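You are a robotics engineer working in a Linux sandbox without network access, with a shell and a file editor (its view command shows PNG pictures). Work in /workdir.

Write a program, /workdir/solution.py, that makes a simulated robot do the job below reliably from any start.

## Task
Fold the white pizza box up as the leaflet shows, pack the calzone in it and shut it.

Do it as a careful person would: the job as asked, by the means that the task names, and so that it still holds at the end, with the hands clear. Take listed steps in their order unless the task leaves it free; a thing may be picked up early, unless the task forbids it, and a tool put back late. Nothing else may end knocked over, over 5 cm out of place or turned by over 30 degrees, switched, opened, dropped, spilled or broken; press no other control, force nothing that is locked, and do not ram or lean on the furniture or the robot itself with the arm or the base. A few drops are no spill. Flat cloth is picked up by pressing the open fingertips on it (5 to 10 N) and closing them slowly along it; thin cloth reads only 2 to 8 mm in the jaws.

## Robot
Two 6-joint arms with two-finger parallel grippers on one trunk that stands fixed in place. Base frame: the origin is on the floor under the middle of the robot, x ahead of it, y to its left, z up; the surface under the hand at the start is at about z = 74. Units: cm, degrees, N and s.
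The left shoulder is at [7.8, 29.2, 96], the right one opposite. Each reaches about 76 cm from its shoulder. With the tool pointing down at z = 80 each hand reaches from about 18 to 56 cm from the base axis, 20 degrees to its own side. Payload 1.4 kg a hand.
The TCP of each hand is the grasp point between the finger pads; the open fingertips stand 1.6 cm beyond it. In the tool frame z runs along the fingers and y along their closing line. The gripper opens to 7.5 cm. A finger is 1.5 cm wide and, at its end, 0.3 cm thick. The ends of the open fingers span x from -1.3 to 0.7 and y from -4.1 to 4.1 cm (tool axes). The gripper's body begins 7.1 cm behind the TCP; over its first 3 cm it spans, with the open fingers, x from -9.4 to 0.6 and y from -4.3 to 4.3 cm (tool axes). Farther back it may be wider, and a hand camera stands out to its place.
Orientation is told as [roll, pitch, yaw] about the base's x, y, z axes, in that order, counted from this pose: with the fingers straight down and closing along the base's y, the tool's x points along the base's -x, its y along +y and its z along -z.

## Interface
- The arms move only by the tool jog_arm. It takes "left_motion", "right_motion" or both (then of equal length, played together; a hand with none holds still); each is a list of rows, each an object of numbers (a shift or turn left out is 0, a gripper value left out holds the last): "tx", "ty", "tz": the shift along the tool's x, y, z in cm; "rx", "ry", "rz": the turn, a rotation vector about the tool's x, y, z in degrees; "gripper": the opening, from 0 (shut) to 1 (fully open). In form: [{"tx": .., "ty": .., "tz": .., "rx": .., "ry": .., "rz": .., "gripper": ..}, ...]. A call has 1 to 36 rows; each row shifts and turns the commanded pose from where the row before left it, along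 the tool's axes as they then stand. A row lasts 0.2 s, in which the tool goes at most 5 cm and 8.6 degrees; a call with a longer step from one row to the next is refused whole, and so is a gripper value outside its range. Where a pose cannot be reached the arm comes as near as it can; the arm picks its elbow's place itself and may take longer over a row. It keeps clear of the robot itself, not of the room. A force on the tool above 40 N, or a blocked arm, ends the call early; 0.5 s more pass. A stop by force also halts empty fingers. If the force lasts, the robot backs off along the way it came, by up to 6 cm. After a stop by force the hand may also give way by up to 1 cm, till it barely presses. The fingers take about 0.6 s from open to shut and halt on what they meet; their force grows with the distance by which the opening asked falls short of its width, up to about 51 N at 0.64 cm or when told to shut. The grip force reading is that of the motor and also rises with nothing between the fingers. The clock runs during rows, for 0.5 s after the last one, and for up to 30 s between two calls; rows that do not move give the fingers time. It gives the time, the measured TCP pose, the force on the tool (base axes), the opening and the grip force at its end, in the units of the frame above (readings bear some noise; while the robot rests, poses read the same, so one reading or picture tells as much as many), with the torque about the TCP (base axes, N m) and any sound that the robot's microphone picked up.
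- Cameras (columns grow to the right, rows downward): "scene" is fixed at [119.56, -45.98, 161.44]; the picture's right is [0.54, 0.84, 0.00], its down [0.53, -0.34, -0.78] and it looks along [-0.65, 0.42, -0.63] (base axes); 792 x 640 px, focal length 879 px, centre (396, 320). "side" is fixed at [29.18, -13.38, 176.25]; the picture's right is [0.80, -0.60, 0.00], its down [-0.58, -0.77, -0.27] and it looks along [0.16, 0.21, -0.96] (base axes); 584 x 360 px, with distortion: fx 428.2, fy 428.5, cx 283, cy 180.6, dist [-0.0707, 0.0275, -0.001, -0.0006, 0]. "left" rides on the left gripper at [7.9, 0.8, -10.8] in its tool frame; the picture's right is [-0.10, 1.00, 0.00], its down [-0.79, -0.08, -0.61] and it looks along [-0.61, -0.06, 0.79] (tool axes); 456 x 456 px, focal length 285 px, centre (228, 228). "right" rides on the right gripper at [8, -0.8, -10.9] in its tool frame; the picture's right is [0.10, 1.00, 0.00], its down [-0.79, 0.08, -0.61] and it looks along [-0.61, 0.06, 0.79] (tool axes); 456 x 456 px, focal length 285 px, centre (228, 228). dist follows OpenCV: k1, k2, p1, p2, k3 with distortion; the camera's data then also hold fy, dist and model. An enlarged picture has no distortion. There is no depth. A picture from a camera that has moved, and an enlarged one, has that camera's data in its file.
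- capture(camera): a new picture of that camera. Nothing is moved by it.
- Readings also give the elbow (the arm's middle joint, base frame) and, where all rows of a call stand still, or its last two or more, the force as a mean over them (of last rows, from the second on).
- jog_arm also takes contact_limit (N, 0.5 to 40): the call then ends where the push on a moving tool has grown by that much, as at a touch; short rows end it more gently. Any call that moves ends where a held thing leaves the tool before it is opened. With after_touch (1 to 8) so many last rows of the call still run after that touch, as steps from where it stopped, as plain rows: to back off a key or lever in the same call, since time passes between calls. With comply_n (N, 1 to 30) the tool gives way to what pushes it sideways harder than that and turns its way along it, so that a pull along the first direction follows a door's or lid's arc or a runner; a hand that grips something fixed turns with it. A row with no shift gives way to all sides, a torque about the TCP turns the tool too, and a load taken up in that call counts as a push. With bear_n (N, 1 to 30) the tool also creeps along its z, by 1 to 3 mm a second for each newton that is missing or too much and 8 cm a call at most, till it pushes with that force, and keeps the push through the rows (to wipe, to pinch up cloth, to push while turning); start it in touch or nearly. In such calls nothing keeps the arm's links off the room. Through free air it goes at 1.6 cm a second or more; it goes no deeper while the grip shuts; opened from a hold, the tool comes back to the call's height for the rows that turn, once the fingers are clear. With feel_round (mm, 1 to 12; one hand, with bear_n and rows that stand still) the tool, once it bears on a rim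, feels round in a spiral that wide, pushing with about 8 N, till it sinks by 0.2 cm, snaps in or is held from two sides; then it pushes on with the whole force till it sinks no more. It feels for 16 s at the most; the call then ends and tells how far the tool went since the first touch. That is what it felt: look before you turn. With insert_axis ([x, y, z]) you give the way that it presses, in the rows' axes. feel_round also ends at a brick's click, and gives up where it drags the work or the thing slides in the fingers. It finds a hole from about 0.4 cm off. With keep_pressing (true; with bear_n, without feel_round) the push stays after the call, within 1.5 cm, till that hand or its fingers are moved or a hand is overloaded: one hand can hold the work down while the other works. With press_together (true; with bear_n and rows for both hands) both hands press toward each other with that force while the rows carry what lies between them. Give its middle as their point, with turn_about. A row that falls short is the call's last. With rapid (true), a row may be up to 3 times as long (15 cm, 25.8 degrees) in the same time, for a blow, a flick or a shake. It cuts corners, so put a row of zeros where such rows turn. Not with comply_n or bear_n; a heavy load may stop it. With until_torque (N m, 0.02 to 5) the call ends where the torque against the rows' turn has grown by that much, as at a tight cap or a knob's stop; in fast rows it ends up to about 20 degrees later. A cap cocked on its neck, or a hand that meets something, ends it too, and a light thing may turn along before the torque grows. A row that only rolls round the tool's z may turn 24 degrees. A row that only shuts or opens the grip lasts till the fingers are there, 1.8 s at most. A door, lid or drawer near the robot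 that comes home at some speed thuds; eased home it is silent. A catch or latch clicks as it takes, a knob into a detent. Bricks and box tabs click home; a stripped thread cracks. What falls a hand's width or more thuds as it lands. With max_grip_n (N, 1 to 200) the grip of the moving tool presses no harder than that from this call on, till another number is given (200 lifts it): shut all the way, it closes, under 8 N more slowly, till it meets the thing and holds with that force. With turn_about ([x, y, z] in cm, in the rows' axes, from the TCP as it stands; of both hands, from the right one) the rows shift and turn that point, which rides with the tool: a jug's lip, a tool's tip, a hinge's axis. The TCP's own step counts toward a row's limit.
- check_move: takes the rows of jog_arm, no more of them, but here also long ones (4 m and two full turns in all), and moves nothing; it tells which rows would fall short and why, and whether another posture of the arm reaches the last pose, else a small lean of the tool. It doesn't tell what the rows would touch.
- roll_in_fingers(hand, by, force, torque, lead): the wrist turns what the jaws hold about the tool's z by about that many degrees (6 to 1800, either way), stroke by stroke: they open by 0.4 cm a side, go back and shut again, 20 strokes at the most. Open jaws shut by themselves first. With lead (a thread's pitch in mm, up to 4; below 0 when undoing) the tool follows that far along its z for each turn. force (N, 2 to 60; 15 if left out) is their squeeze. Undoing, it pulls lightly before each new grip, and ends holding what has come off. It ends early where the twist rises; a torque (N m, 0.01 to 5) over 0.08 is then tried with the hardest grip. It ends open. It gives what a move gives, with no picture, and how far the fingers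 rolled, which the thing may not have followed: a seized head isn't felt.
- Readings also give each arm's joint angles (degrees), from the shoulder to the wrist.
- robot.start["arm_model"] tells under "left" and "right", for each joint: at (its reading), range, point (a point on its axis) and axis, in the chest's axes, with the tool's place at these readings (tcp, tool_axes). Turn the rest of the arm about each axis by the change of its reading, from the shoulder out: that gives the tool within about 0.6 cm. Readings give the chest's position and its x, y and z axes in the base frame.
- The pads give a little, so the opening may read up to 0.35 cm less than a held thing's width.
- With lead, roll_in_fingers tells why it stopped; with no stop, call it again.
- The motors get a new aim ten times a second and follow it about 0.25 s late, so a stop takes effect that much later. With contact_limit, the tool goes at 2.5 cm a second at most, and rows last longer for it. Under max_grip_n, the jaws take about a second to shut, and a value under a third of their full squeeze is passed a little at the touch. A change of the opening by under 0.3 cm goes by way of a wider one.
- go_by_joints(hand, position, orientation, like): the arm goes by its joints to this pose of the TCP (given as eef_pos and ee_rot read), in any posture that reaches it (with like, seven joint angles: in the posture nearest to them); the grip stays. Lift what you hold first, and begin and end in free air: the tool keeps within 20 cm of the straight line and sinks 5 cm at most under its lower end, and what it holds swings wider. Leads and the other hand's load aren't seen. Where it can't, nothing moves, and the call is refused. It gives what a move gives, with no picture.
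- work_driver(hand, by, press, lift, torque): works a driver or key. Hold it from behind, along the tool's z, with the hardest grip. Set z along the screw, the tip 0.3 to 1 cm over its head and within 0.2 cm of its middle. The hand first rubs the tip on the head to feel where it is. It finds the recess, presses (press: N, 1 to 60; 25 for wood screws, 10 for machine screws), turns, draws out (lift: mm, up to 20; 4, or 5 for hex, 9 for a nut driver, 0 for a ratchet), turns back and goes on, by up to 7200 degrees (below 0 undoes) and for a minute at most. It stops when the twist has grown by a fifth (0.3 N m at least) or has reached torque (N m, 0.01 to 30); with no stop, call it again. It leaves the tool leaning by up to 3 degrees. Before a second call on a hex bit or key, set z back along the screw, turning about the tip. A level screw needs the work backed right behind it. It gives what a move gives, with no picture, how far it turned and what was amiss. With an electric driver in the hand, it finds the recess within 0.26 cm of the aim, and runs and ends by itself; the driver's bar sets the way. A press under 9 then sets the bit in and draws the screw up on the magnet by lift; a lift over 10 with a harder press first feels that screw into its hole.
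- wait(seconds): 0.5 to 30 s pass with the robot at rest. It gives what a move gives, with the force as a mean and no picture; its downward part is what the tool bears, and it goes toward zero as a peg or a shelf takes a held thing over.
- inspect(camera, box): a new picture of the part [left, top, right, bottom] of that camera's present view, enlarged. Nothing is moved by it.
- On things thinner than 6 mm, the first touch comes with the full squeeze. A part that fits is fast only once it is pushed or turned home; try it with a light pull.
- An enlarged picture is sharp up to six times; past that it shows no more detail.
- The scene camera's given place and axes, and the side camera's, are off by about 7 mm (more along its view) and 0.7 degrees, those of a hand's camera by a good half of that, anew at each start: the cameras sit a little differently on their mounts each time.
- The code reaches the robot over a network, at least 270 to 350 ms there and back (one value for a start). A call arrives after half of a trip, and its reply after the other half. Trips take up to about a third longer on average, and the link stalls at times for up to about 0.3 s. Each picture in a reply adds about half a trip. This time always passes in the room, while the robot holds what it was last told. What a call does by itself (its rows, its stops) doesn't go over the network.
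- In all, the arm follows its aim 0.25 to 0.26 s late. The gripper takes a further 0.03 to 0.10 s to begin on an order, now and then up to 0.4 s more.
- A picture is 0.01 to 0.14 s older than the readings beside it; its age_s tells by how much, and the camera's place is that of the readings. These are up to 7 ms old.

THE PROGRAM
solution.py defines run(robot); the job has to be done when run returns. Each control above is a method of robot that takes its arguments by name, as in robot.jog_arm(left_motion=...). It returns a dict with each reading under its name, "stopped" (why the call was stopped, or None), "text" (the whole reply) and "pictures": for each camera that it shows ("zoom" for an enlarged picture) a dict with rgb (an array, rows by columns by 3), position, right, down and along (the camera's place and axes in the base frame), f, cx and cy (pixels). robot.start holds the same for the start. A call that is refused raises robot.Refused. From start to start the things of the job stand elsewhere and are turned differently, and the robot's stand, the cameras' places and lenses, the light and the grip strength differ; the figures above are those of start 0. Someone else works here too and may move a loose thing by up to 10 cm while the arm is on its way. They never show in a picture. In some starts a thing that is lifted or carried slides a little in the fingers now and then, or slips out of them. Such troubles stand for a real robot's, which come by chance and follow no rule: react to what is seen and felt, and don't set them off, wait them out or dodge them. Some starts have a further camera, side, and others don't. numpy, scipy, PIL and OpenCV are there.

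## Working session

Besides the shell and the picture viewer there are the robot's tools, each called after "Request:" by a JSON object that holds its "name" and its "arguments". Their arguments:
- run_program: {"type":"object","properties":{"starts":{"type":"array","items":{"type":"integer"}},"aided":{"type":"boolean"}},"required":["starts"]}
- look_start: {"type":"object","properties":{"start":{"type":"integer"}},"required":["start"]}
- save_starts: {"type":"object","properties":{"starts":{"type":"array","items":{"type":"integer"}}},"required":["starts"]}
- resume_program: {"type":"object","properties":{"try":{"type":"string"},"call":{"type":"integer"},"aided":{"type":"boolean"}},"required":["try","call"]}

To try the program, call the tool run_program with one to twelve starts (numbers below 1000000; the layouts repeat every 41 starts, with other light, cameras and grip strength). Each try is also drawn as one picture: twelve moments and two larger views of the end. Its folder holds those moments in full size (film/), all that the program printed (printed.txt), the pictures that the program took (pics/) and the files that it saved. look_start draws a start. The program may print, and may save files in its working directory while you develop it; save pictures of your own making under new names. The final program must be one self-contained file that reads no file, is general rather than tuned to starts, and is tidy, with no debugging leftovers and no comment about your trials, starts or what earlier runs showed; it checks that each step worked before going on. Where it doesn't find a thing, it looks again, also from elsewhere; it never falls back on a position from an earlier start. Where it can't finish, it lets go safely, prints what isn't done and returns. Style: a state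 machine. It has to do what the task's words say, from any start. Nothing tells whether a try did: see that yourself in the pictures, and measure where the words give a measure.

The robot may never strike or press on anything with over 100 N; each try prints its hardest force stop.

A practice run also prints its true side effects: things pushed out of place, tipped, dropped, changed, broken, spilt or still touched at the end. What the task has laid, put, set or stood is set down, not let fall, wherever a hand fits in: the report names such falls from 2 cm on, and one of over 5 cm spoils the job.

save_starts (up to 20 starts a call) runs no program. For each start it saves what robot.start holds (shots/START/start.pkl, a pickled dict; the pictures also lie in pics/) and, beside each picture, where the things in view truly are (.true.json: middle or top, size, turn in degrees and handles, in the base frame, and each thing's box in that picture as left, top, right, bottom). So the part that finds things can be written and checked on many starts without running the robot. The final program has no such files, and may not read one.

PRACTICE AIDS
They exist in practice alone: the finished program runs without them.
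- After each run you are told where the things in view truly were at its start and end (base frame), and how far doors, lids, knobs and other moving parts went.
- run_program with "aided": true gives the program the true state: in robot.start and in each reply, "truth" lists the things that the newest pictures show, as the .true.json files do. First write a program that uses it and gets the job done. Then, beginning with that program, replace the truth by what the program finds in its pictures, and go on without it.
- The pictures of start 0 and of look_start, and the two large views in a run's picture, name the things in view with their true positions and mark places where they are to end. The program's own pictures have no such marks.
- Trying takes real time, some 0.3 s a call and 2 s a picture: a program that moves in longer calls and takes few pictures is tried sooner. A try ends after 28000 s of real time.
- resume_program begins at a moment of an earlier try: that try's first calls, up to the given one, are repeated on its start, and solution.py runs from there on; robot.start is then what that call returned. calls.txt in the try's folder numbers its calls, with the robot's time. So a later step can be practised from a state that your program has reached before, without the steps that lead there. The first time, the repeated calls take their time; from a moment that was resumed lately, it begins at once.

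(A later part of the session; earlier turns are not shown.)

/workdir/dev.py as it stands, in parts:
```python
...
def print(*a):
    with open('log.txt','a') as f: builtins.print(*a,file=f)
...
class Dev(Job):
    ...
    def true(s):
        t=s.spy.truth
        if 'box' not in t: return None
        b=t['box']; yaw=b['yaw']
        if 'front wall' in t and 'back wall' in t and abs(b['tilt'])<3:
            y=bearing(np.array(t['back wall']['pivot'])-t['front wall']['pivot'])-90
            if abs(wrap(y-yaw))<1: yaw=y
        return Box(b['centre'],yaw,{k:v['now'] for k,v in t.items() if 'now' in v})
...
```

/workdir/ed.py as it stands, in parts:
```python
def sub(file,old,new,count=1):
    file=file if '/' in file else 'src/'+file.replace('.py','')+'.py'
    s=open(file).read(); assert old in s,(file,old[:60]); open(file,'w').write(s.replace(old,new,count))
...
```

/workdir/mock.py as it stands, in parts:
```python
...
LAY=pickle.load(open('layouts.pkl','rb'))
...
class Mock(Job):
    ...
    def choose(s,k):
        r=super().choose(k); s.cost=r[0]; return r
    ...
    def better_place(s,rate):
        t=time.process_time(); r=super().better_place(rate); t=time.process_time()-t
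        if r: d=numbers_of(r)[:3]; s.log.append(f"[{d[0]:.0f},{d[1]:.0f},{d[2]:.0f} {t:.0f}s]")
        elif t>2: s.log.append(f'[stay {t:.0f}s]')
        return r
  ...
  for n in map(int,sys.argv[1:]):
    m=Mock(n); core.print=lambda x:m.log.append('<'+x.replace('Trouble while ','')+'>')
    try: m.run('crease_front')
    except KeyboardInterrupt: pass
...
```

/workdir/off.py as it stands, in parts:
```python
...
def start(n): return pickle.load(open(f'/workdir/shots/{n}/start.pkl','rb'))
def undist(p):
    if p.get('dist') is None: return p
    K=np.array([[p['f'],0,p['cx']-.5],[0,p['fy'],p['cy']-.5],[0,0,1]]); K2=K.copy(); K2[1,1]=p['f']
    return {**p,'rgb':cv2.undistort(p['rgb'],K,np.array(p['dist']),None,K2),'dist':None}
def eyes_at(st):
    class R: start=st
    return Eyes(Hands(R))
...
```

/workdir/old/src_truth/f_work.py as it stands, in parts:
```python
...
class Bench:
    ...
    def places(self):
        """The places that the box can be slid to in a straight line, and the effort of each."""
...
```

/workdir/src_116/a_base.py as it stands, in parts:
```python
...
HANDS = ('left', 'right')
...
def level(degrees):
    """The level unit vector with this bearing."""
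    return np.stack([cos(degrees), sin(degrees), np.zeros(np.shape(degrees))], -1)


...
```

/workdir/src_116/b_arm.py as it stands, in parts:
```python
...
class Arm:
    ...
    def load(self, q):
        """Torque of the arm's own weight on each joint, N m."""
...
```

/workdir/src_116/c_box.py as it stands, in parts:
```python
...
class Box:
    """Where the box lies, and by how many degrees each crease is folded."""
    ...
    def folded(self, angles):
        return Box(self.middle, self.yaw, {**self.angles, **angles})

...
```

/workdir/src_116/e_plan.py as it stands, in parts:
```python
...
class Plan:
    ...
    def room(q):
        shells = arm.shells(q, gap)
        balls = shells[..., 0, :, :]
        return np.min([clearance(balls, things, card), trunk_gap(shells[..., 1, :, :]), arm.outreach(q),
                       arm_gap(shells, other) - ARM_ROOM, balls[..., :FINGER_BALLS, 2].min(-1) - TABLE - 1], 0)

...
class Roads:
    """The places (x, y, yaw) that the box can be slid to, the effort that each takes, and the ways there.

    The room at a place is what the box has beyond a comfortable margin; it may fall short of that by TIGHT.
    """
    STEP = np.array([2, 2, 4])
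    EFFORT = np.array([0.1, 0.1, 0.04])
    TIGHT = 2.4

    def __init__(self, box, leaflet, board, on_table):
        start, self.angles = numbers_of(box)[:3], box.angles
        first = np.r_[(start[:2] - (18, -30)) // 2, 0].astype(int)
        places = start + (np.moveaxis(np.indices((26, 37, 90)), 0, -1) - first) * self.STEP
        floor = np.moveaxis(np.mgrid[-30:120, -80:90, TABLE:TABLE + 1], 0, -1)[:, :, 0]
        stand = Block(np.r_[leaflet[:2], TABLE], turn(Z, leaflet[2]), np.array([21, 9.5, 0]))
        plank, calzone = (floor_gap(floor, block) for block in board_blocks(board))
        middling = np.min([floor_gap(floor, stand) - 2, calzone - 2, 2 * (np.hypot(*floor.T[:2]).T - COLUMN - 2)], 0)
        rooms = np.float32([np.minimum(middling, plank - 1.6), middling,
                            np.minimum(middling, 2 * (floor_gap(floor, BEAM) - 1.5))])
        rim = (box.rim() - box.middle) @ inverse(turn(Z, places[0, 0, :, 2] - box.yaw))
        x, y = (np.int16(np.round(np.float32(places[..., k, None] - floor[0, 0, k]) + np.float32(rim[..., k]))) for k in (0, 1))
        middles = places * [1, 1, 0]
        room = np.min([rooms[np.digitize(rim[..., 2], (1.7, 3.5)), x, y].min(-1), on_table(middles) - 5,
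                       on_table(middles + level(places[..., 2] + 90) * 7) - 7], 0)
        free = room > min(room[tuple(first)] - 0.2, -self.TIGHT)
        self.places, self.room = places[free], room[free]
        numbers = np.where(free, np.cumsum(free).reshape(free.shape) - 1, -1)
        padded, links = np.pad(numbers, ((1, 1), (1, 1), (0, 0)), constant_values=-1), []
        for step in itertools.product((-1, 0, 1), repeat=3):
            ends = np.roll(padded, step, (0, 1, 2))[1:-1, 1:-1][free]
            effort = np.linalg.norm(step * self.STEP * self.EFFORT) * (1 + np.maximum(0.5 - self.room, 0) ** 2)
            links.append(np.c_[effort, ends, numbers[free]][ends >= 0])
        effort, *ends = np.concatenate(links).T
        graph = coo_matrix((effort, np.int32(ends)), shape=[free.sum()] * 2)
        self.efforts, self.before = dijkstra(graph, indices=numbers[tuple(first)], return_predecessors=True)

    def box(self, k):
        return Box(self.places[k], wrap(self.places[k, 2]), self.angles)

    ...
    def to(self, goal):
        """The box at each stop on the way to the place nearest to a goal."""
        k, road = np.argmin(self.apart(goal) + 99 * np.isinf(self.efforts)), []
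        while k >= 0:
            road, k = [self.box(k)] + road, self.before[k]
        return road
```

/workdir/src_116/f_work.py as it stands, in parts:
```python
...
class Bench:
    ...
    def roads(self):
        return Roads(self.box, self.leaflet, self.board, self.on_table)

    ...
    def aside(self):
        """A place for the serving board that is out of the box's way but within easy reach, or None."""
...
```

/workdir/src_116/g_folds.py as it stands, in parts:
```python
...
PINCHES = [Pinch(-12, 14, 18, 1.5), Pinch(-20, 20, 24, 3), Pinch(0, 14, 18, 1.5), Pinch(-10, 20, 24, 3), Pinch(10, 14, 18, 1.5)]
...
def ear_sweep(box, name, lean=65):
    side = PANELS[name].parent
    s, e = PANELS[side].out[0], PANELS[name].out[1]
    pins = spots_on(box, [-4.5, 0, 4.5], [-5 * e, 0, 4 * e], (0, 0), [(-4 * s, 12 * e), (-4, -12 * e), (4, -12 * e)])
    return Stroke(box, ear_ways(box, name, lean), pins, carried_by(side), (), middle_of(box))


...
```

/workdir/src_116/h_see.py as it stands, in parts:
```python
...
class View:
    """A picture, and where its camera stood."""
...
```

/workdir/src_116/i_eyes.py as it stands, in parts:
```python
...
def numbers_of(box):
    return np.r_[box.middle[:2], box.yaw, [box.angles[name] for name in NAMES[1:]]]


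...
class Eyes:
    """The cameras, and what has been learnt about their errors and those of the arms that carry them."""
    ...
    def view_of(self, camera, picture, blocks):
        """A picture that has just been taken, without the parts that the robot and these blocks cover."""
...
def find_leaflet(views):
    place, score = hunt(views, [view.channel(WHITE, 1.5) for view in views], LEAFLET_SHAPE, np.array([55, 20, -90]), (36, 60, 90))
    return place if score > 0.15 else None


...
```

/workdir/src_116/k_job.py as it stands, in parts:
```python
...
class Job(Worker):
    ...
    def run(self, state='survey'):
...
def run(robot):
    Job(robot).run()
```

View /workdir/runs/116_start30/film.png

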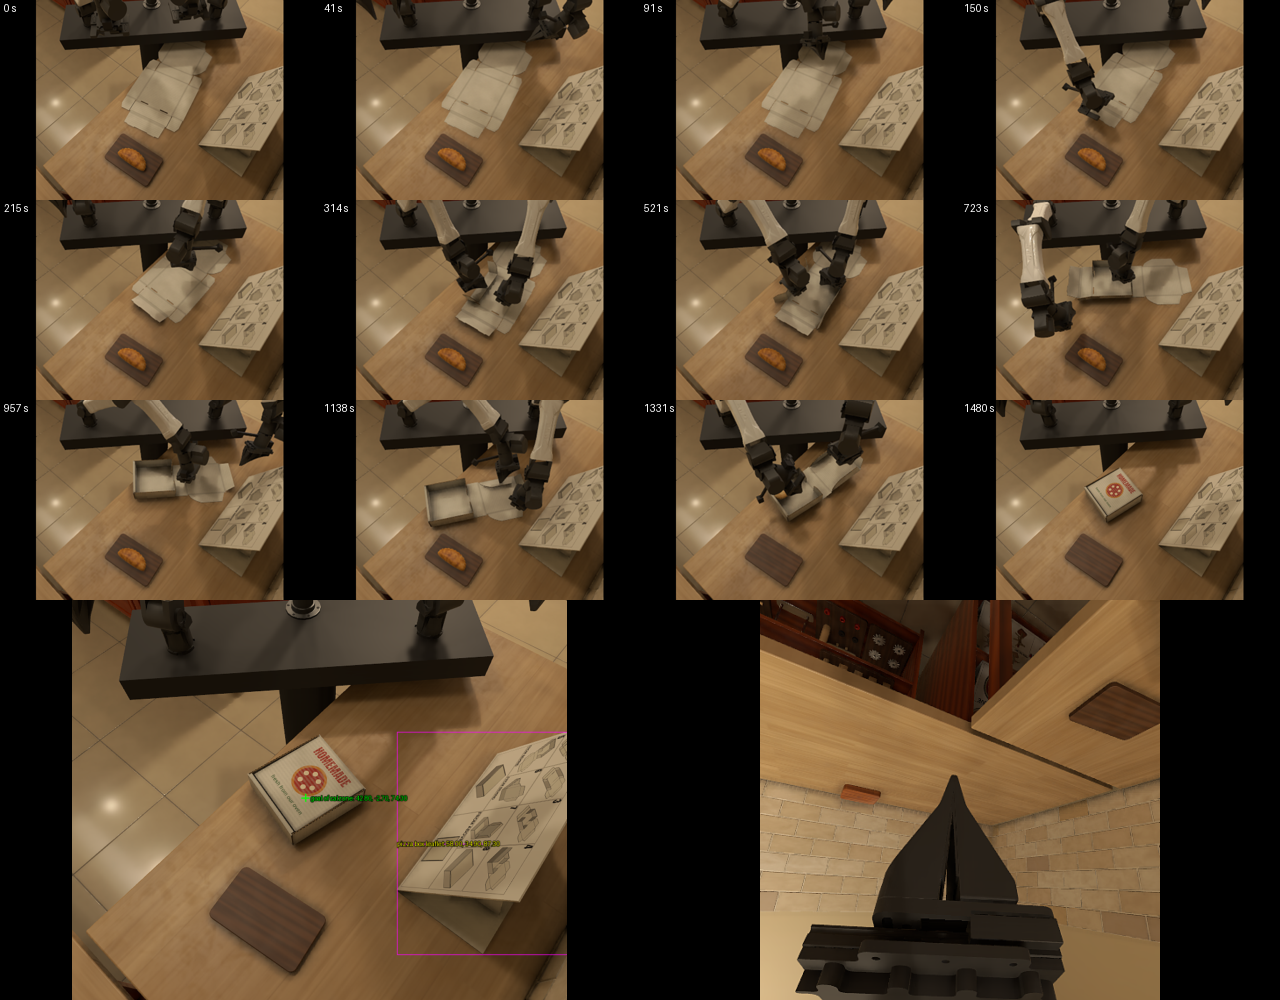

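Request:
{"name": "save_starts", "arguments": {"starts": [30,33,38]}}

```text
shots/30: start.pkl, pics/000_scene.true.json, pics/000_right.true.json, pics/000_left.true.json, pics/000_side.true.json
shots/33: start.pkl, pics/000_scene.true.json, pics/000_right.true.json, pics/000_left.true.json, pics/000_side.true.json
shots/38: start.pkl, pics/000_scene.true.json, pics/000_right.true.json, pics/000_left.true.json, pics/000_side.true.json
```

```bash
cd /workdir; cat off.py | head -30; python3 - <<'E'
import json,pickle,glob
for n in (30,33,38):
    seen={}
    for f in glob.glob(f'shots/{n}/pics/*.true.json'):
        d=json.load(open(f)); d=d if isinstance(d,list) else d.get('things',d)
        for t in d: seen[t['name']]=t
    for k in seen:
        if 'leaflet' in k or 'board' in k or 'table' in k or 'counter' in k: print(n,k,{a:b for a,b in seen[k].items() if a in('centre','yaw','size')})
L=pickle.load(open('layouts.pkl','rb'))
import numpy as np
np.set_printoptions(precision=1,suppress=True)
for n in L: lf,bd,ed,bx,cz=L[n]; print(n,lf,bd,round(float(np.degrees(np.arctan2(ed[0][1],ed[0][0])))),round(ed[1],1),bx)
E
sed -n '/^def find_edge/,/^def [a-z_]*(.*\n/p' src/i_eyes.py | head -30; sed -n '/^def put_ways/,$p' src/g_folds.py; sed -n '/^def route/,/^class Roads/p' src/e_plan.py; awk '$2>1270 && $2<1345' runs/116_start30/calls.txt | tr '\n' ';'
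```

```text
import pickle, time
from core import *
import core, tools
np.set_printoptions(suppress=True,precision=2,linewidth=200)
def start(n): return pickle.load(open(f'/workdir/shots/{n}/start.pkl','rb'))
def undist(p):
    if p.get('dist') is None: return p
    K=np.array([[p['f'],0,p['cx']-.5],[0,p['fy'],p['cy']-.5],[0,0,1]]); K2=K.copy(); K2[1,1]=p['f']
    return {**p,'rgb':cv2.undistort(p['rgb'],K,np.array(p['dist']),None,K2),'dist':None}
def eyes_at(st):
    class R: start=st
    return Eyes(Hands(R))
def draw(view,box=None,shapes=(),scale=1):
    im=view.rgb[...,::-1].copy(); im[view.hidden>0]=im[view.hidden>0]//2+np.uint8([50,0,0])
    im=cv2.resize(im,None,fx=scale,fy=scale,interpolation=cv2.INTER_CUBIC)
    def pts(P,cols):
        for p,c in zip(((view.project(P)+.5)*scale).clip(-9999,9999),cols): cv2.circle(im,(int(p[0]),int(p[1])),1,c,-1)
    if box is not None:
        e=edges_of(box,view.position); s=view.support(e,0.15)
        pts(e.points,[(255,0,0) if np.isnan(x) else (0,255,0) if x>.4 else (0,0,255) for x in s])
    for sh,pl in shapes: pts(sh.points@turn(Z,pl[2]).T+[pl[0],pl[1],TABLE],[(255,0,255)]*len(sh.points))
    return im
33 serving board {'centre': [53.7, -18.9, 74.6], 'size': [12.0, 20.0, 1.2], 'yaw': -27.0}
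38 pizza box leaflet {'centre': [41.4, 41.7, 87.3], 'size': [42.0, 19.3, 26.5], 'yaw': -58.0}
0 [ 56.8  37.1 -54.4] [ 59.6  -9.9 -80.6] 46 14.6 [35.4 15.1 70. ]
1 [ 64.5  44.8 -45.9] [69.5 -7.2 -9.4] 46 19.3 [46.9 19.1 75. ]
2 [ 59.5  33.  -52.7] [ 69.5 -14.4 -45. ] 45 14 [37.8  5.1 16. ]
3 [ 45.1  38.5 -61.2] [ 53.8 -13.5  -9.4] 44 11.1 [31.5 11.8 38. ]
4 [ 88.3  29.  -96.8] [ 49.3 -11.7  37.5] -1 34.0 [ 49.2  16.6 -13. ]
5 [ 57.7  23.6 -42.5] [ 66.4 -18.4  18.8] 45 9.7 [29.2  7.2 46. ]
6 [ 60.9  38.  -52.7] [ 61.  -13.5  26.2] 45 15.0 [43.2 12.7 75. ]
7 [ 51.   43.4 -32.3] [ 59.6 -17.1  -7.5] 44 16.0 [40.4 10.2 66. ]
8 [ 40.1  47.  -27.3] [ 61.  -10.8  61.9] 46 9.2 [32.   7.9 24. ]
9 [  85.2   21.4 -103.6] [ 60.5 -15.3  -9.4] 0 33.7 [51.3 17.8 15. ]
10 [ 47.8  41.6 -44.2] [46.1 -1.4 54.4] 45 14.5 [26.8 20.2 74. ]
11 [ 83.8  26.3 -90. ] [ 59.6 -19.8  67.5] 0 29.8 [ 48.7  18.7 -17. ]
12 [ 55.   37.5 -47.6] [ 20.9 -45.5 -60. ] 45 14.8 [33.7  8.3 21. ]
13 [ 55.   45.6 -35.7] [ 62.4  -7.7 -73.1] 46 13.9 [24.7 16.4 38. ]
14 [ 61.3  36.6 -57.8] [ 70.9 -17.1  91.9] 45 13.9 [39.2  1.1 45. ]
15 [ 79.8  20.9 -90. ] [ 52.  -18.4  45. ] 0 33.8 [46.3 18.6  2. ]
16 [ 68.5  15.1 -98.5] [ 54.2 -19.8 -46.9] 0 19.9 [ 35.1  16.4 -17. ]
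17 [ 48.7  40.7 -37.4] [ 54.7  -8.1 -41.2] 45 11.3 [26.8 15.2 61. ]
18 [ 86.5  11.9 -86.6] [ 49.3 -23.9 -48.8] 0 29.6 [ 48.8  18.2 -30. ]
19 [ 62.2  29.4 -56.1] [  57.4  -18.  -103.1] 45 14.5 [39.1  8.4 21. ]
20 [ 46.5  55.1 -27.3] [ 60.5   7.7 -15. ] 45 19.2 [29.6 26.7 56. ]
21 [ 72.5  27.2 -61.2] [ 67.8 -17.6 -26.2] 46 19.8 [44.7  6.4 65. ]
22 [ 52.3  40.7 -44.2] [ 62.8 -18.   37.5] 47 13.6 [38.5  2.6 48. ]
23 [ 62.6  30.8 -44.2] [ 57.9 -12.2 -18.8] 46 9.5 [32.   8.1 21. ]
24 [ 64.9  34.4 -39.1] [ 67.8 -22.1 -45. ] 45 14.4 [38.6 12.9 17. ]
25 [ 59.5  48.4 -49.3] [63.2 -5.4 -7.5] 45 20.3 [36.4 17.2 37. ]
26 [ 53.6  35.8 -49.3] [ 57.4 -13.9 -11.2] 45 11.4 [30.8 15.5 39. ]
27 [ 58.6  35.3 -40.8] [54.2 -9.9 26.2] 41 16.1 [30.1 21.  81. ]
28 [ 51.   48.4 -32.3] [ 68.7   8.1 -37.5] 44 21.0 [35.9 14.4 75. ]
29 [ 64.9  26.8 -57.8] [ 63.2 -11.2  43.1] 46 10.0 [34.4  6.4 49. ]
def find_edge(views, box, facing):
    """The table's near edge, which runs roughly across this bearing: the way in from it, and its distance from the base.

    Laid on the table's plane, all pictures have a step there, with calm wood on one side and a jumble on the other.
    """
    grid = box.middle + np.moveaxis(np.mgrid[-46:8:0.25, -50:50:0.5, :1], 0, -1)[:, :, 0] @ turn(Z, facing).T
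    colours = np.array([[view.sample(view.channel(colour, 1.0), view.project(grid)) for colour in (X, Z)] for view in views])
    steps = np.minimum(np.linalg.norm(colours[:, :, 2:] - colours[:, :, :-2], axis=1), 0.3)
    counts = np.isfinite(steps).sum(0)
    steps, points = (np.nansum(steps, 0) / (counts + 1))[counts > 1], grid[1:-1][counts > 1]
    best = (0.04, None)
    for inward in level(facing + np.arange(-27, 27, 0.5)):
        lines = np.int32(np.round((points @ inward + 150) / 0.25))
        profile = np.bincount(lines, steps) / (np.bincount(lines) + 12)
        scores = np.correlate(profile, np.r_[[0.5 / 20] * 20, 0.25, 0.5, 0.25, 0, [-1.5 / 19] * 19], 'same')
        best = max(best, (scores.max(), (inward, scores.argmax() * 0.25 - 150)), key=lambda found: found[0])
    return best[1]
def put_ways(box, grip, calzone):
    """The calzone, which lay there when it was gripped so, goes down on the base in any direction."""
    rolls = turn(Z, np.arange(0, 360, 10))
    spots = box.at(0, np.array([0, -1.2, 1.2]), CARD)
    tips = spots[:, None] + apply(rolls, grip.tip - calzone.foot)
    tips = tips[:, :, None] + Z * np.array([13.5, 2, 0, 0, 9.5])[:, None]
    axes = np.tile(rolls @ grip.axes, (len(spots), 1, 1))[:, None]
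    return Ways(tips.reshape(-1, 5, 3), axes, np.array([5.5, 5.5, 5.5, JAWS, JAWS]), np.zeros((5, 3)),
                np.repeat([0, 0.5, 0.5], len(rolls)))
def route(arm, begin, end, gap, things, card, other, margin):
    """Joint angles that lead from one posture to another with this much room to spare, or None."""
    def legs(a, b):
        return a[..., None, :] + (b - a)[..., None, :] * np.linspace(0, 1, 14)[:, None]

    def room(q):
        shells = arm.shells(q, gap)
        balls = shells[..., 0, :, :]
        return np.min([clearance(balls, things, card), trunk_gap(shells[..., 1, :, :]), arm.outreach(q),
                       arm_gap(shells, other) - ARM_ROOM, balls[..., :FINGER_BALLS, 2].min(-1) - TABLE - 1], 0)

    def free(a, b):
        a, b = np.broadcast_arrays(a, b)
        q = legs(a, b)
        tips = arm.pose(q)[0]
        need = margin
        for place, spare in zip(places, spares):
            need = np.minimum(need, spare - 0.3 + margin / 10 * np.linalg.norm(tips - place, axis=-1))
        return (room(q) >= need).all(-1)

    (places, attitude), spares = arm.pose(np.array([begin, end])), room(np.array([begin, end]))
    if spares[1] < -1:
        return None
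    if free(begin, end):
        return [end]
    random = np.random.default_rng(0)
    for spread in (12, 25, 45):
        stops = begin + (end - begin) * random.uniform(-0.1, 1.1, (160, 1)) + random.normal(0, spread, (160, 6))
        stops = np.clip(stops - [0, spread / 2, 0, 0, 0, 0], *(arm.limits + [8, -8]).T)
        stops[:, 2] = np.maximum(stops[:, 2], 25)
        near, inside = arm.solve(places[:, None] + (ASIDE + Z) * spread / 4, attitude[:, None])
        stops = np.r_[stops, near[inside > 4]]
        stops = stops[room(stops) > 3]
        stops = stops[np.argsort(np.linalg.norm(stops - begin, axis=1) + np.linalg.norm(stops - end, axis=1))][:100]
        out, home = free(begin, stops), free(stops, end)
        if (out & home).any():
            return [stops[out & home][0], end]
        for first in stops[out][:10]:
            onward = stops[home][:12][free(first, stops[home][:12])]
            if len(onward):
                return [first, onward[0], end]
    return None


def leaflet_blocks(place):
    """The leaflet's leaning sheet and the prop behind it."""
    axes, foot = turn(Z, place[2]), np.r_[place[:2], TABLE]
    return [Block(foot + axes @ [0, -2.5, 13.2], axes @ turn(X, -27), np.array([21, 0.4, 14.9])),
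            Block(foot + axes @ [0, 4.8, 8], axes, np.array([21, 4.9, 8]))]


def board_blocks(place):
    """The serving board, and the calzone however it lies on it."""
    axes, foot = turn(Z, place[2]), np.r_[place[:2], TABLE]
    return [Block(foot, axes, np.array([10, 6, 1.2])), Block(foot, axes, np.array([6, 5, 4.2]))]


def floor_gap(points, block):
    """The distance of points from a block's footprint."""
    return block_gap(points, [block._replace(half=block.half * [1, 1, 0] + Z * 99)])


class Roads:
629 1271.0 s jog_arm;630 1272.8 s jog_arm;631 1273.2 s capture;632 1275.6 s jog_arm;633 1279.3 s jog_arm;634 1282.5 s jog_arm;635 1291.4 s wait;636 1293.0 s jog_arm;637 1295.5 s jog_arm;638 1298.1 s jog_arm;639 1298.5 s capture;640 1299.0 s capture;641 1299.5 s inspect;642 1300.1 s inspect;643 1302.1 s inspect;644 1302.7 s inspect;645 1303.2 s capture;646 1303.7 s capture;647 1308.7 s jog_arm;648 1309.0 s capture;649 1309.6 s inspect;650 1310.1 s inspect;651 1311.7 s jog_arm;652 1313.0 s jog_arm;653 1317.7 s jog_arm;654 1320.2 s jog_arm;655 1323.6 s jog_arm;656 1325.0 s jog_arm;657 1327.8 s jog_arm;658 1330.9 s jog_arm;659 1331.2 s capture;660 1331.8 s capture;661 1332.3 s inspect;662 1332.8 s inspect;663 1333.5 s inspect;664 1334.0 s inspect;665 1335.3 s inspect;666 1335.8 s inspect;667 1336.4 s capture;668 1336.9 s capture;669 1341.3 s jog_arm;670 1341.6 s capture;671 1343.3 s jog_arm;672 1344.8 s jog_arm;
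```

```bash
cd /workdir; python3 - <<'E'
from PIL import Image
import glob
fs=['runs/116_start33/film/06_172s.png','runs/116_start33/film/07_205s.png','runs/116_start33/pics/000_side.png']
z=sorted(glob.glob('runs/116_start33/pics/*_scene.png')); fs.append(z[-1])
im=Image.new('RGB',(1200,900))
for k,f in enumerate(fs):
    i=Image.open(f).convert('RGB'); i.thumbnail((600,450)); im.paste(i,(600*(k%2),450*(k//2)))
im.save('v/a33.png')
E
cat src/d_hands.py; grep -n "COLUMN\b\|^BEAM\|^POST\|^FRAME" src/*.py | head
```

```text
# ---------------------------------------------------------------- moving the hands

# The point between the fingertips, the tool's axes, the opening, the force to press with and the spot that presses.
Pose = namedtuple('Pose', 'tip axes gap force spot', defaults=[FINGERTIPS])
FULL_GRIP = 200
SLIPPED = 'left the tool'


def between(a, b, share):
    axes = a.axes @ from_vector(to_vector(a.axes.T @ b.axes) * share)
    return Pose(a.tip + (b.tip - a.tip) * share, axes, b.gap, a.force + (b.force - a.force) * share, b.spot)


def tcp(tip, axes):
    return tip - TIP * axes[..., 2]


class Hands:
    """Takes the fingertips along paths in the room, allowing for the arms' errors and their give."""

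    def __init__(self, robot):
        self.robot, self.reply, self.clicks = robot, robot.start, 0
        self.arms = {hand: Arm(robot.start, hand) for hand in HANDS}
        self.aim, self.goal = {}, {}
        for hand in HANDS:
            self.settle(hand, self.opening(hand))

    def note(self, reply):
        if 'left_joint angles' in reply:
            self.reply = reply
        self.clicks += sum(line.count('click') for line in reply['text'].splitlines() if line.startswith('heard'))
        return reply

    def read(self, hand):
        return self.arms[hand].angles(self.reply[f'{hand}_joint angles'])

    def joints(self, hand):
        return self.read(hand) + self.arms[hand].error(self.read(hand))

    def pose(self, hand):
        return self.arms[hand].pose(self.joints(hand))

    def opening(self, hand):
        return self.reply[f'{hand}_grip_width']

    def shells(self, hand):
        return self.arms[hand].shells(self.joints(hand), self.opening(hand), self.goal[hand].force)

    def settle(self, hand, gap=None):
        """Take the place where a free hand has come to rest as the one that it is told to be at."""
        self.aim[hand] = self.arms[hand].pose(self.read(hand))
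        self.goal[hand] = Pose(*self.pose(hand), self.goal[hand].gap if gap is None else gap, NO_FORCE)

    def wait(self, seconds):
        for part in np.diff(np.r_[np.arange(0, seconds, 30), seconds]):
            self.note(self.robot.wait(seconds=float(max(part, 0.5))))

    def play(self, paths, pace=3.0, **options):
        """Take one hand or both through lists of poses, at up to pace cm a row. Tells why they stopped short."""
        last = {hand: self.goal[hand] for hand in paths}
        steps = {hand: [] for hand in paths}
        for poses in zip(*paths.values()):
            count = max(self.rows_for(last[hand], pose, pace) for hand, pose in zip(paths, poses))
            for hand, pose in zip(paths, poses):
                steps[hand] += [between(last[hand], pose, k / count) for k in range(1, count + 1)]
                last[hand] = pose
        rows = self.rows(steps)
        self.goal.update(last)
        for first in range(0, len(rows[next(iter(rows))]), 36):
            reply = self.note(self.robot.jog_arm(
                **{f'{hand}_motion': rows[hand][first:first + 36] for hand in rows}, **options))
            trouble = reply['stopped'] or ('out of reach' if 'out of reach' in reply['text'] else None)
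            if trouble:
                for hand in paths:
                    self.settle(hand, self.opening(hand))
                return trouble
        return None

    def move(self, hand, path, pace=3.0, **options):
        trouble = self.play({hand: path}, pace, **options)
        if trouble and SLIPPED in trouble:
            trouble = self.play({hand: path[-1:]}, pace, **options)
        if trouble and SLIPPED not in trouble:
            raise Trouble(f'the {hand} hand was stopped: {trouble}')

    def track(self, paths, most=8.0, pace=1.5, free=NO_FORCE, jam=np.inf, **options):
        """Follow paths against a load, pushing the harder (by up to most N) the more the fingertips lag.

        Along the direction free the paths' own force is kept. Gives False, at once, where a hand is held back by more
        than jam cm.
        """
        across = np.eye(3) - np.outer(free, free)
        extra, lags = dict.fromkeys(paths, NO_FORCE), {}
        for poses in zip(*paths.values()):
            for _ in range(3):
                trouble = self.play({hand: [pose._replace(force=pose.force + extra[hand])]
                                     for hand, pose in zip(paths, poses)}, pace, **options)
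                if trouble and SLIPPED not in trouble:
                    raise Trouble(f'a hand was stopped: {trouble}')
                for hand, pose in zip(paths, poses):
                    lags[hand] = across @ (pose.tip - self.pose(hand)[0])
                    push = extra[hand] + 0.7 * np.linalg.solve(self.arms[hand].give(self.joints(hand)), lags[hand])
                    push = across @ push
                    extra[hand] = push * min(1, most / (np.linalg.norm(push) + 1e-9))
                if max(map(np.linalg.norm, lags.values())) < 0.55:
                    break
            if any(np.linalg.norm(lags[hand]) > jam and lags[hand] @ pose.force > 0 for hand, pose in zip(paths, poses)):
                return False
        return True

    @staticmethod
    def rows_for(a, b, pace):
        shift = max(np.linalg.norm(b.tip - a.tip), np.linalg.norm(tcp(b.tip, b.axes) - tcp(a.tip, a.axes)))
        swing = np.linalg.norm(to_vector(a.axes.T @ b.axes))
        return int(max(shift / pace, swing / min(8, 3.5 * pace), np.linalg.norm(b.force - a.force) / 4)) + 1

    def command(self, hand, pose):
        arm = self.arms[hand]
        return Pose(*arm.pose(arm.told(arm.solve(pose.tip, pose.axes)[0], pose.force, pose.spot)), pose.gap, NO_FORCE)

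    def rows(self, steps):
        rows = {hand: [] for hand in steps}
        aims = {hand: [self.command(hand, pose) for pose in poses] for hand, poses in steps.items()}
        for poses in zip(*aims.values()):
            begin = {hand: Pose(*self.aim[hand], 0, NO_FORCE) for hand in steps}
            count = max(self.rows_for(begin[hand], pose, 4.8) for hand, pose in zip(steps, poses))
            for hand, pose in zip(steps, poses):
                for k in range(1, count + 1):
                    (tip, axes), new = self.aim[hand], between(begin[hand], pose, k / count)
                    step = np.r_[axes.T @ (tcp(new.tip, new.axes) - tcp(tip, axes)), to_vector(axes.T @ new.axes),
                                 np.clip(pose.gap / JAWS, 0, 1)]
                    rows[hand].append(dict(zip(('tx', 'ty', 'tz', 'rx', 'ry', 'rz', 'gripper'), step.round(4).tolist())))
                    self.aim[hand] = new.tip, new.axes
        return rows
src/e_plan.py:5:BEAM = Block(np.array([2.3, 0, 82.0]), np.eye(3), np.array([14.3, 43, 3.0]))
src/e_plan.py:7:COLUMN = 8.5
src/e_plan.py:212:        middling = np.min([floor_gap(floor, stand) - 2, calzone - 2, 2 * (np.hypot(*floor.T[:2]).T - COLUMN - 2)], 0)
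```

View /workdir/v/a33.png

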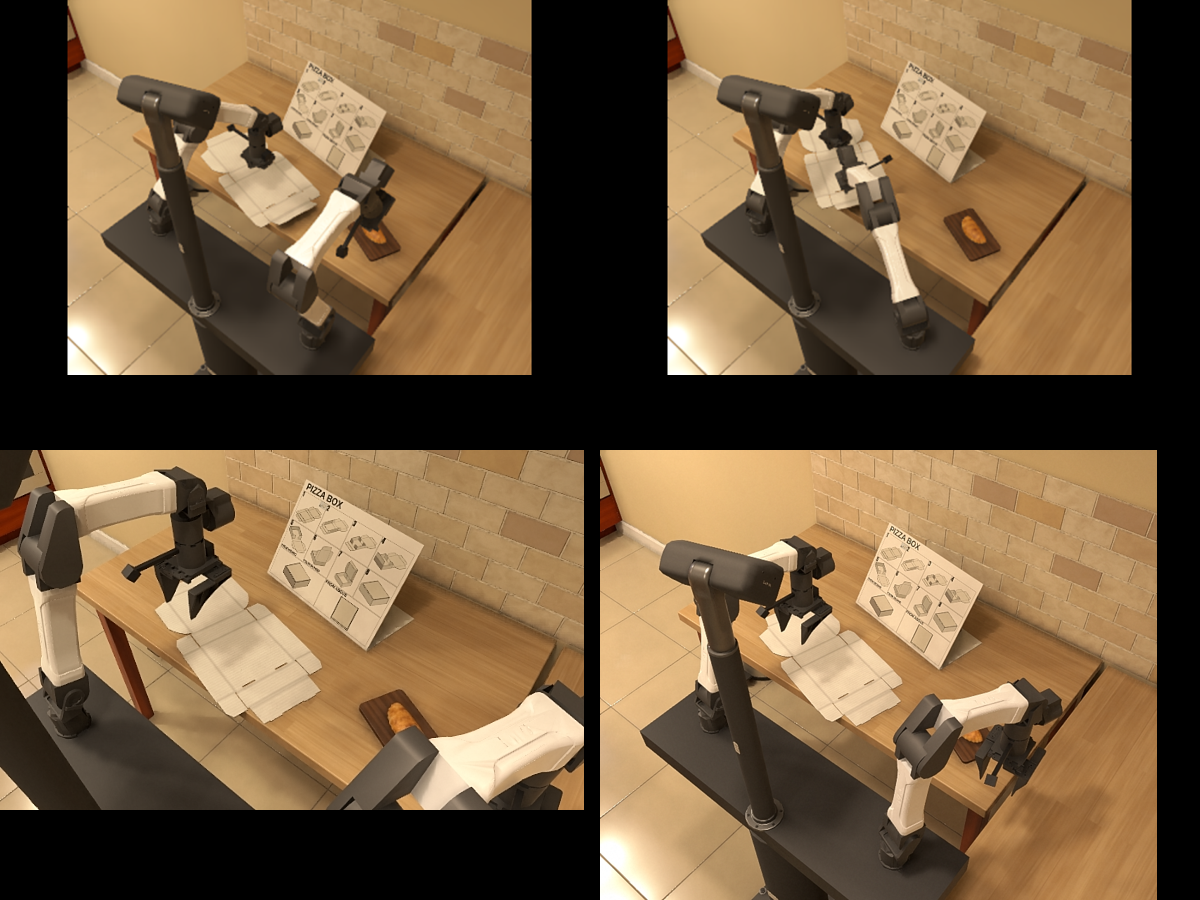

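```bash
cd /workdir; cat > u1.py <<'E'
from mock import *
import mock
def views(n):
    st=start(n); e=eyes_at(st); return [e.view_of(c,undist(p),[]) for c,p in st['pictures'].items() if c not in HANDS]
n=33; lf=find_leaflet(views(33)); print('leaf',lf)
for ed in (32.5,34.5):
    LAY[33]=(lf,None,(level(0),ed-1),np.array([48.8,23.7,-15]),np.array([53.6,-18.9,63]))
    m=Mock(33); m.box=m.box.folded({'inner wall':27}); core.print=print
    g=m.better_place(partial(m.rate,(partial(pinch,name='left side',style=PINCHES[0]),)))
    print(ed,m.log, g and [tuple(numbers_of(b)[:3].round().astype(int).tolist()) for b in m.roads().to(g)])
    m.log=[];g=m.better_place(partial(m.rate,(partial(pinch,name='right side',style=PINCHES[0]),)))
    print(ed,m.log, g and [tuple(numbers_of(b)[:3].round().astype(int).tolist()) for b in m.roads().to(g)])
print([a.foot for a in m.arms.values()])
E
cat > u2.py <<'E'
from mock import *
LAY[38]=(np.array([41.4,41.7,-58]),None,(level(45),9),np.array([39.6,7.5,75]),np.array([59.8,-12.9,-80]))
m=Mock(38); core.print=print
m.box=m.box.folded({'inner wall':27,'left side':82,'right side':74,'left front ear':93,'right front ear':93,'right back ear':91,'left back ear':-24})
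r=m.roads(); ok=np.isfinite(r.efforts); print(ok.sum(),r.places[ok].min(0),r.places[ok].max(0),r.room[r.efforts==0])
print('aside',m.aside())
for ang in (-24,-10,0):
    b=m.box.folded({'left back ear':ang})
    print(ang,[round(m.choose(ear_sweep(Box(p,p[2],b.angles),'left back ear'))[0],1) for p in ([39.6,7.5,75],[36,4,50],[34,0,30],[38,0,10],[36,8,60])])
for lean in (65,61,57):
    m.box=m.box.folded({'left back ear':-24})
    try: m.better_place(partial(m.rate,(partial(ear_sweep,name='left back ear',lean=lean),))); print(lean,m.log)
    except Trouble as t: print(lean,t)
E
(timeout 60 python3 u1.py > o1.txt 2>&1 &) ; timeout 60 python3 u2.py; sleep 2; cat o1.txt; sed -n '/^def ear_sweep/,/^def uprighting/p' src/g_folds.py; awk '$2>560 && $2<790 && $3!="inspect" && $3!="capture"' runs/116_start38/calls.txt | awk '{printf "%s:%s%s ",$1,$2,($3=="wait"?"W":"")}'
```

```text
6216 [ 27.6 -28.5  75. ] [ 69.6  43.5 431. ] [-3.91]
aside [ 63.27 -32.6  -80.  ]
-24 [np.float64(8.6), inf, inf, inf, inf]
-10 [np.float64(8.9), inf, inf, inf, inf]
0 [np.float64(9.3), inf, inf, inf, inf]
65 []
61 []
57 []
leaf [  84.25   20.   -100.17]
32.5 ['[47,26,-43 1s]'] [(49, 24, -15), (49, 24, -19), (49, 24, -23), (49, 24, -27), (49, 24, -31), (47, 26, -35), (47, 26, -39), (47, 26, -43)]
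32.5 ['[39,10,-43 1s]'] [(49, 24, -15), (49, 22, -19), (49, 20, -23), (47, 18, -27), (45, 16, -31), (43, 14, -35), (41, 12, -39), (39, 10, -43)]
34.5 ['[47,26,-43 0s]'] [(49, 24, -15), (49, 24, -19), (49, 24, -23), (49, 24, -27), (49, 24, -31), (47, 26, -35), (47, 26, -39), (47, 26, -43)]
34.5 ['[43,40,-47 1s]'] [(49, 24, -15), (49, 26, -19), (49, 28, -23), (49, 30, -27), (49, 32, -31), (49, 34, -35), (47, 36, -39), (45, 38, -43), (43, 40, -47)]
[array([ 6.  , 29.99,  0.  ]), array([  6.  , -30.01,   0.  ])]
def ear_sweep(box, name, lean=65):
    side = PANELS[name].parent
    s, e = PANELS[side].out[0], PANELS[name].out[1]
    pins = spots_on(box, [-4.5, 0, 4.5], [-5 * e, 0, 4 * e], (0, 0), [(-4 * s, 12 * e), (-4, -12 * e), (4, -12 * e)])
    return Stroke(box, ear_ways(box, name, lean), pins, carried_by(side), (), middle_of(box))


def front_pins(box):
    return spots_on(box, [-4, 0, 4], [1, 3, 5], (0, 2))


def front_raise(box):
    touched = FRONT + ['left front ear', 'right front ear']
    return Stroke(box, raise_ways(box), front_pins(box), touched, (), middle_of(box))


def front_roll(box, wider=0.0):
    touched = FRONT + ['left front ear', 'right front ear', 'left side', 'right side']
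    borne = np.array([np.r_[middle_of(box), [box.at(-6 * s, -7)]] for s in (1, -1)])
    return Stroke(box, roll_ways(box, wider), front_pins(box), touched, (), borne)


def uprighting(box, name):
276:560.3 277:561.4 278:562.4 279:565.1 280:567.9 281:568.2 282:568.7 283:569.1 284:569.6 285:574.4 286:577.9 287:578.2 288:579.7 289:582.1 290:585.6 291:585.9 292:587.4 293:588.9 294:589.9 295:592.0 296:593.4 297:595.3 298:596.5 299:597.6 300:598.6 301:599.6 302:600.7 303:601.7 304:603.0 305:604.3 306:605.5 307:606.9 308:608.1 309:609.3 310:610.6 311:626.4 312:628.7 313:631.4 314:631.7 315:632.1 316:632.7 317:633.2 318:639.1 319:643.0 320:643.2 321:644.7 322:647.2 323:652.7 324:653.0 325:654.5 326:656.0 327:657.0 328:659.0 329:660.5 330:662.3 331:663.4 332:664.4 333:665.5 334:666.5 335:667.5 336:668.6 337:670.1 338:671.5 339:672.8 340:674.1 341:689.9 342:692.2 343:694.8 344:695.2 345:695.7 346:696.2 347:696.7 348:703.0 349:706.1 350:706.4 351:706.9 352:707.4 353:707.9 354:710.6 355:713.0 356:713.4 357:713.8 358:714.3 359:714.8 360:721.6 361:721.9 362:723.7 363:729.2 364:731.9 365:732.2 366:732.7 367:733.2 368:733.7 369:740.4 370:740.7 371:741.2 372:741.7 373:742.4 374:746.7 375:747.3 376:747.8 377:748.3 378:752.6 379:753.0 380:753.5 381:754.0 382:758.4 383:758.9 384:759.4 385:759.8 386:764.2 387:764.8 388:765.2 389:765.7 390:770.1 391:770.6 392:771.1 393:771.6 394:775.9 395:776.4 396:776.9 397:777.4 398:782.0 399:782.4 400:782.9 401:783.4 402:787.5 403:788.0 404:788.5 405:789.1 
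```

```bash
cd /workdir; python3 - <<'E'
from PIL import Image, ImageDraw
import glob
z=sorted(glob.glob('runs/116_start38/pics/*_zoom.png'),key=lambda f:int(f.split('/')[-1].split('_')[0]))
import json
z=[f for f in z if json.load(open(f[:-4]+'.json'))['position'][0]>70]
print(len(z)); z=z[-30:-14]
im=Image.new('RGB',(1280,1120))
for k,f in enumerate(z):
    i=Image.open(f).convert('RGB'); i.thumbnail((320,280)); ImageDraw.Draw(i).text((2,2),f.split('/')[-1]); im.paste(i,(320*(k%4),280*(k//4)))
im.save('v/a38.png')
E
```

```text
34
```

View /workdir/v/a38.png

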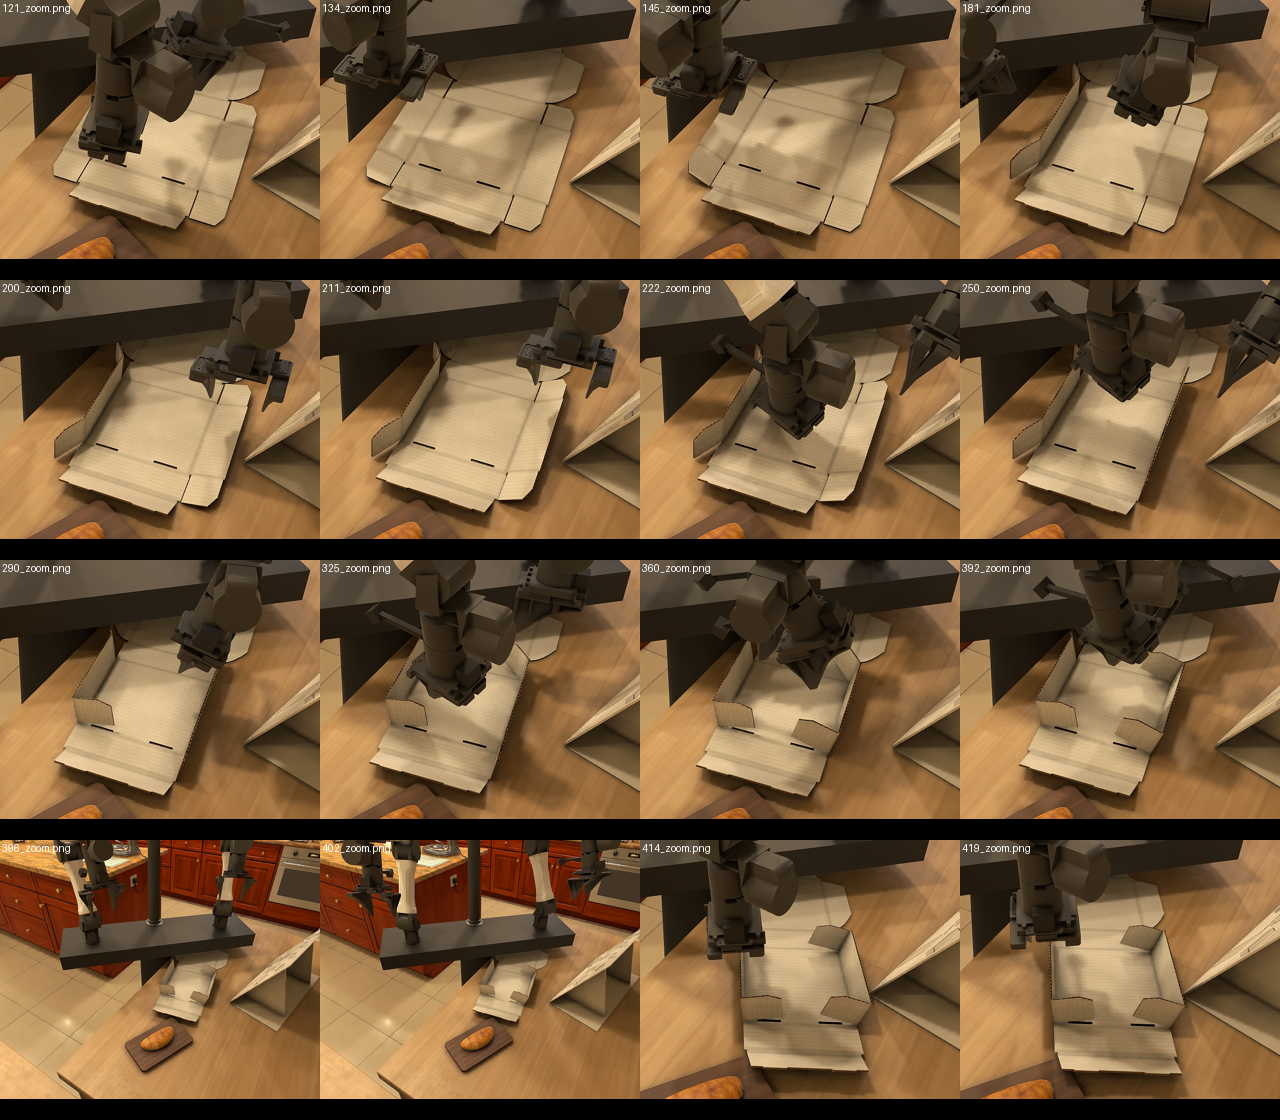

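```bash
cd /workdir; cat > u3.py <<'E'
from off import *
import json,glob
from PIL import Image
e=eyes_at(start(38))
fs=sorted((f[:-4] for f in glob.glob('runs/116_start38/pics/*.png') if 394<int(f.split('/')[-1].split('_')[0])<410),key=lambda f:int(f.split('/')[-1].split('_')[0]))
print([f.split('/')[-1] for f in fs])
import inspect
print(inspect.getsource(View.__init__)); print(inspect.getsource(find_board)); print(inspect.getsource(Eyes.view_of))
im=Image.new('RGB',(1200,900))
for k,f in enumerate(fs[:12]):
    i=Image.open(f+'.png').convert('RGB'); i.thumbnail((300,300)); im.paste(i,(300*(k%4),300*(k//4)))
im.save('v/b38.png')
E
python3 u3.py; grep -n "def find_shape\|def find_leaflet" -A22 src/i_eyes.py | head -70
cat > /tmp/p.py <<'E'
from ed import *
sub('e_plan', """    TIGHT = 2.4

    def __init__(self, box, leaflet, board, on_table):""", """    TIGHT = 2.4
    SPAN = 69

    def __init__(self, box, leaflet, board, on_table, feet):""")
sub('e_plan', """        free = room > min(room[tuple(first)] - 0.2, -self.TIGHT)
""", """        span = np.max([np.linalg.norm(middles - foot, axis=-1) for foot in feet], 0)
        free = (room > min(room[tuple(first)] - 0.2, -self.TIGHT)) & (span < max(span[tuple(first)] + 1.5, self.SPAN))
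""")
sub('e_plan', """it may fall short of that by TIGHT.
""", """it may fall short of that by TIGHT.
    Places that are farther than SPAN from the foot of either arm are left out, as the box could not be fetched back.
""")
sub('f_work', "self.board, self.on_table)", "self.board, self.on_table, [arm.foot for arm in self.arms.values()])")
E
PYTHONPATH=. python3 /tmp/p.py; python3 mk.py
cat > u1.py <<'E'
from mock import *
for ed in map(float,sys.argv[1:]):
    LAY[33]=(np.array([84.25,20,-100]),None,(level(0),ed-1),np.array([48.8,23.7,-15]),np.array([53.6,-18.9,63]))
    m=Mock(33); core.print=lambda x:m.log.append('<'+x.replace('Trouble while ','')+'>')
    try: m.run('crease_front')
    except KeyboardInterrupt: pass
    print(ed,' '.join(m.log),flush=True)
E
(timeout 100 python3 u1.py 34.5 35.5 > o1.txt 2>&1 &)
```

```text
['396_zoom', '397_zoom', '398_left', '399_right', '402_zoom', '403_zoom', '404_left', '405_right', '407_right']
    def __init__(self, camera, picture, read=None):
        self.camera, self.read, self.rgb = camera, read, picture['rgb']
        self.f, self.centre = picture['f'], np.array([picture['cx'], picture['cy']]) - 0.5
        self.given = np.array(picture['position'], float), np.array([picture[k] for k in ('right', 'down', 'along')]).T
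        self.position, self.axes = self.given
        self.hidden = np.zeros(self.rgb.shape[:2], np.uint8)
        self.slack, self.matches, self.pivot, self.twists = np.zeros(6), None, None, None

def find_board(views, near=(58, -5), span=30):
    place, score = hunt(views, [view.channel(DARK, 1.5) for view in views], BOARD_SHAPE, np.r_[near[:2], 0], (span, span, 90))
    return place if score > 0.2 else None

    def view_of(self, camera, picture, blocks):
        """A picture that has just been taken, without the parts that the robot and these blocks cover."""
        view = View(camera, picture, self.hands.read(camera) if camera in HANDS else None)
        self.place(view)
        for hand, arm in self.arms.items():
            q, gap = self.hands.joints(hand), self.hands.opening(hand)
            if hand == camera:
                tip, axes = arm.pose(q)
                view.hidden[int(len(view.hidden) * PALM_ROW):] = 1
                for side in (1, -1):
                    view.hide(tip + ((FINGER_CORNERS + Y * gap / 2) * [1, side, 1]) @ axes.T)
            else:
                balls = arm.balls(q, gap)
                for part in ARM_PARTS:
                    view.hide_balls(balls[part], RADII[part])
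        view.hide_blocks([BEAM, MAST, *blocks])
        return view

278:def find_leaflet(views):
279-    place, score = hunt(views, [view.channel(WHITE, 1.5) for view in views], LEAFLET_SHAPE, np.array([55, 20, -90]), (36, 60, 90))
280-    return place if score > 0.15 else None
281-
282-
283-def find_board(views, near=(58, -5), span=30):
284-    place, score = hunt(views, [view.channel(DARK, 1.5) for view in views], BOARD_SHAPE, np.r_[near[:2], 0], (span, span, 90))
285-    return place if score > 0.2 else None
286-
287-
288-def find_calzone(views, near, span):
289-    place, score = hunt(views, [view.channel(ORANGE, 1.0) for view in views], CALZONE_SHAPE, np.r_[near[:2], 0], (span, span, 90))
290-    return place if score > 0.25 else None
291-
292-
293-def fit_calzone(views, place, height):
294-    """The place at which the calzone, lying this far above the table, best fits the views, and how well."""
295-    images, fits = [view.channel(ORANGE, 1.0) for view in views], []
296-    for found in (place, place + [0, 0, 180]):
297-        for _ in range(2):
298-            found, score = hunt(views, images, silhouettes(CALZONE_SOLID + Z * height, found, views), found, (0.9, 0.9, 7), 0.12, 0.35)
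299-        fits.append((found, score))
300-    return max(fits, key=lambda fit: fit[1])
```

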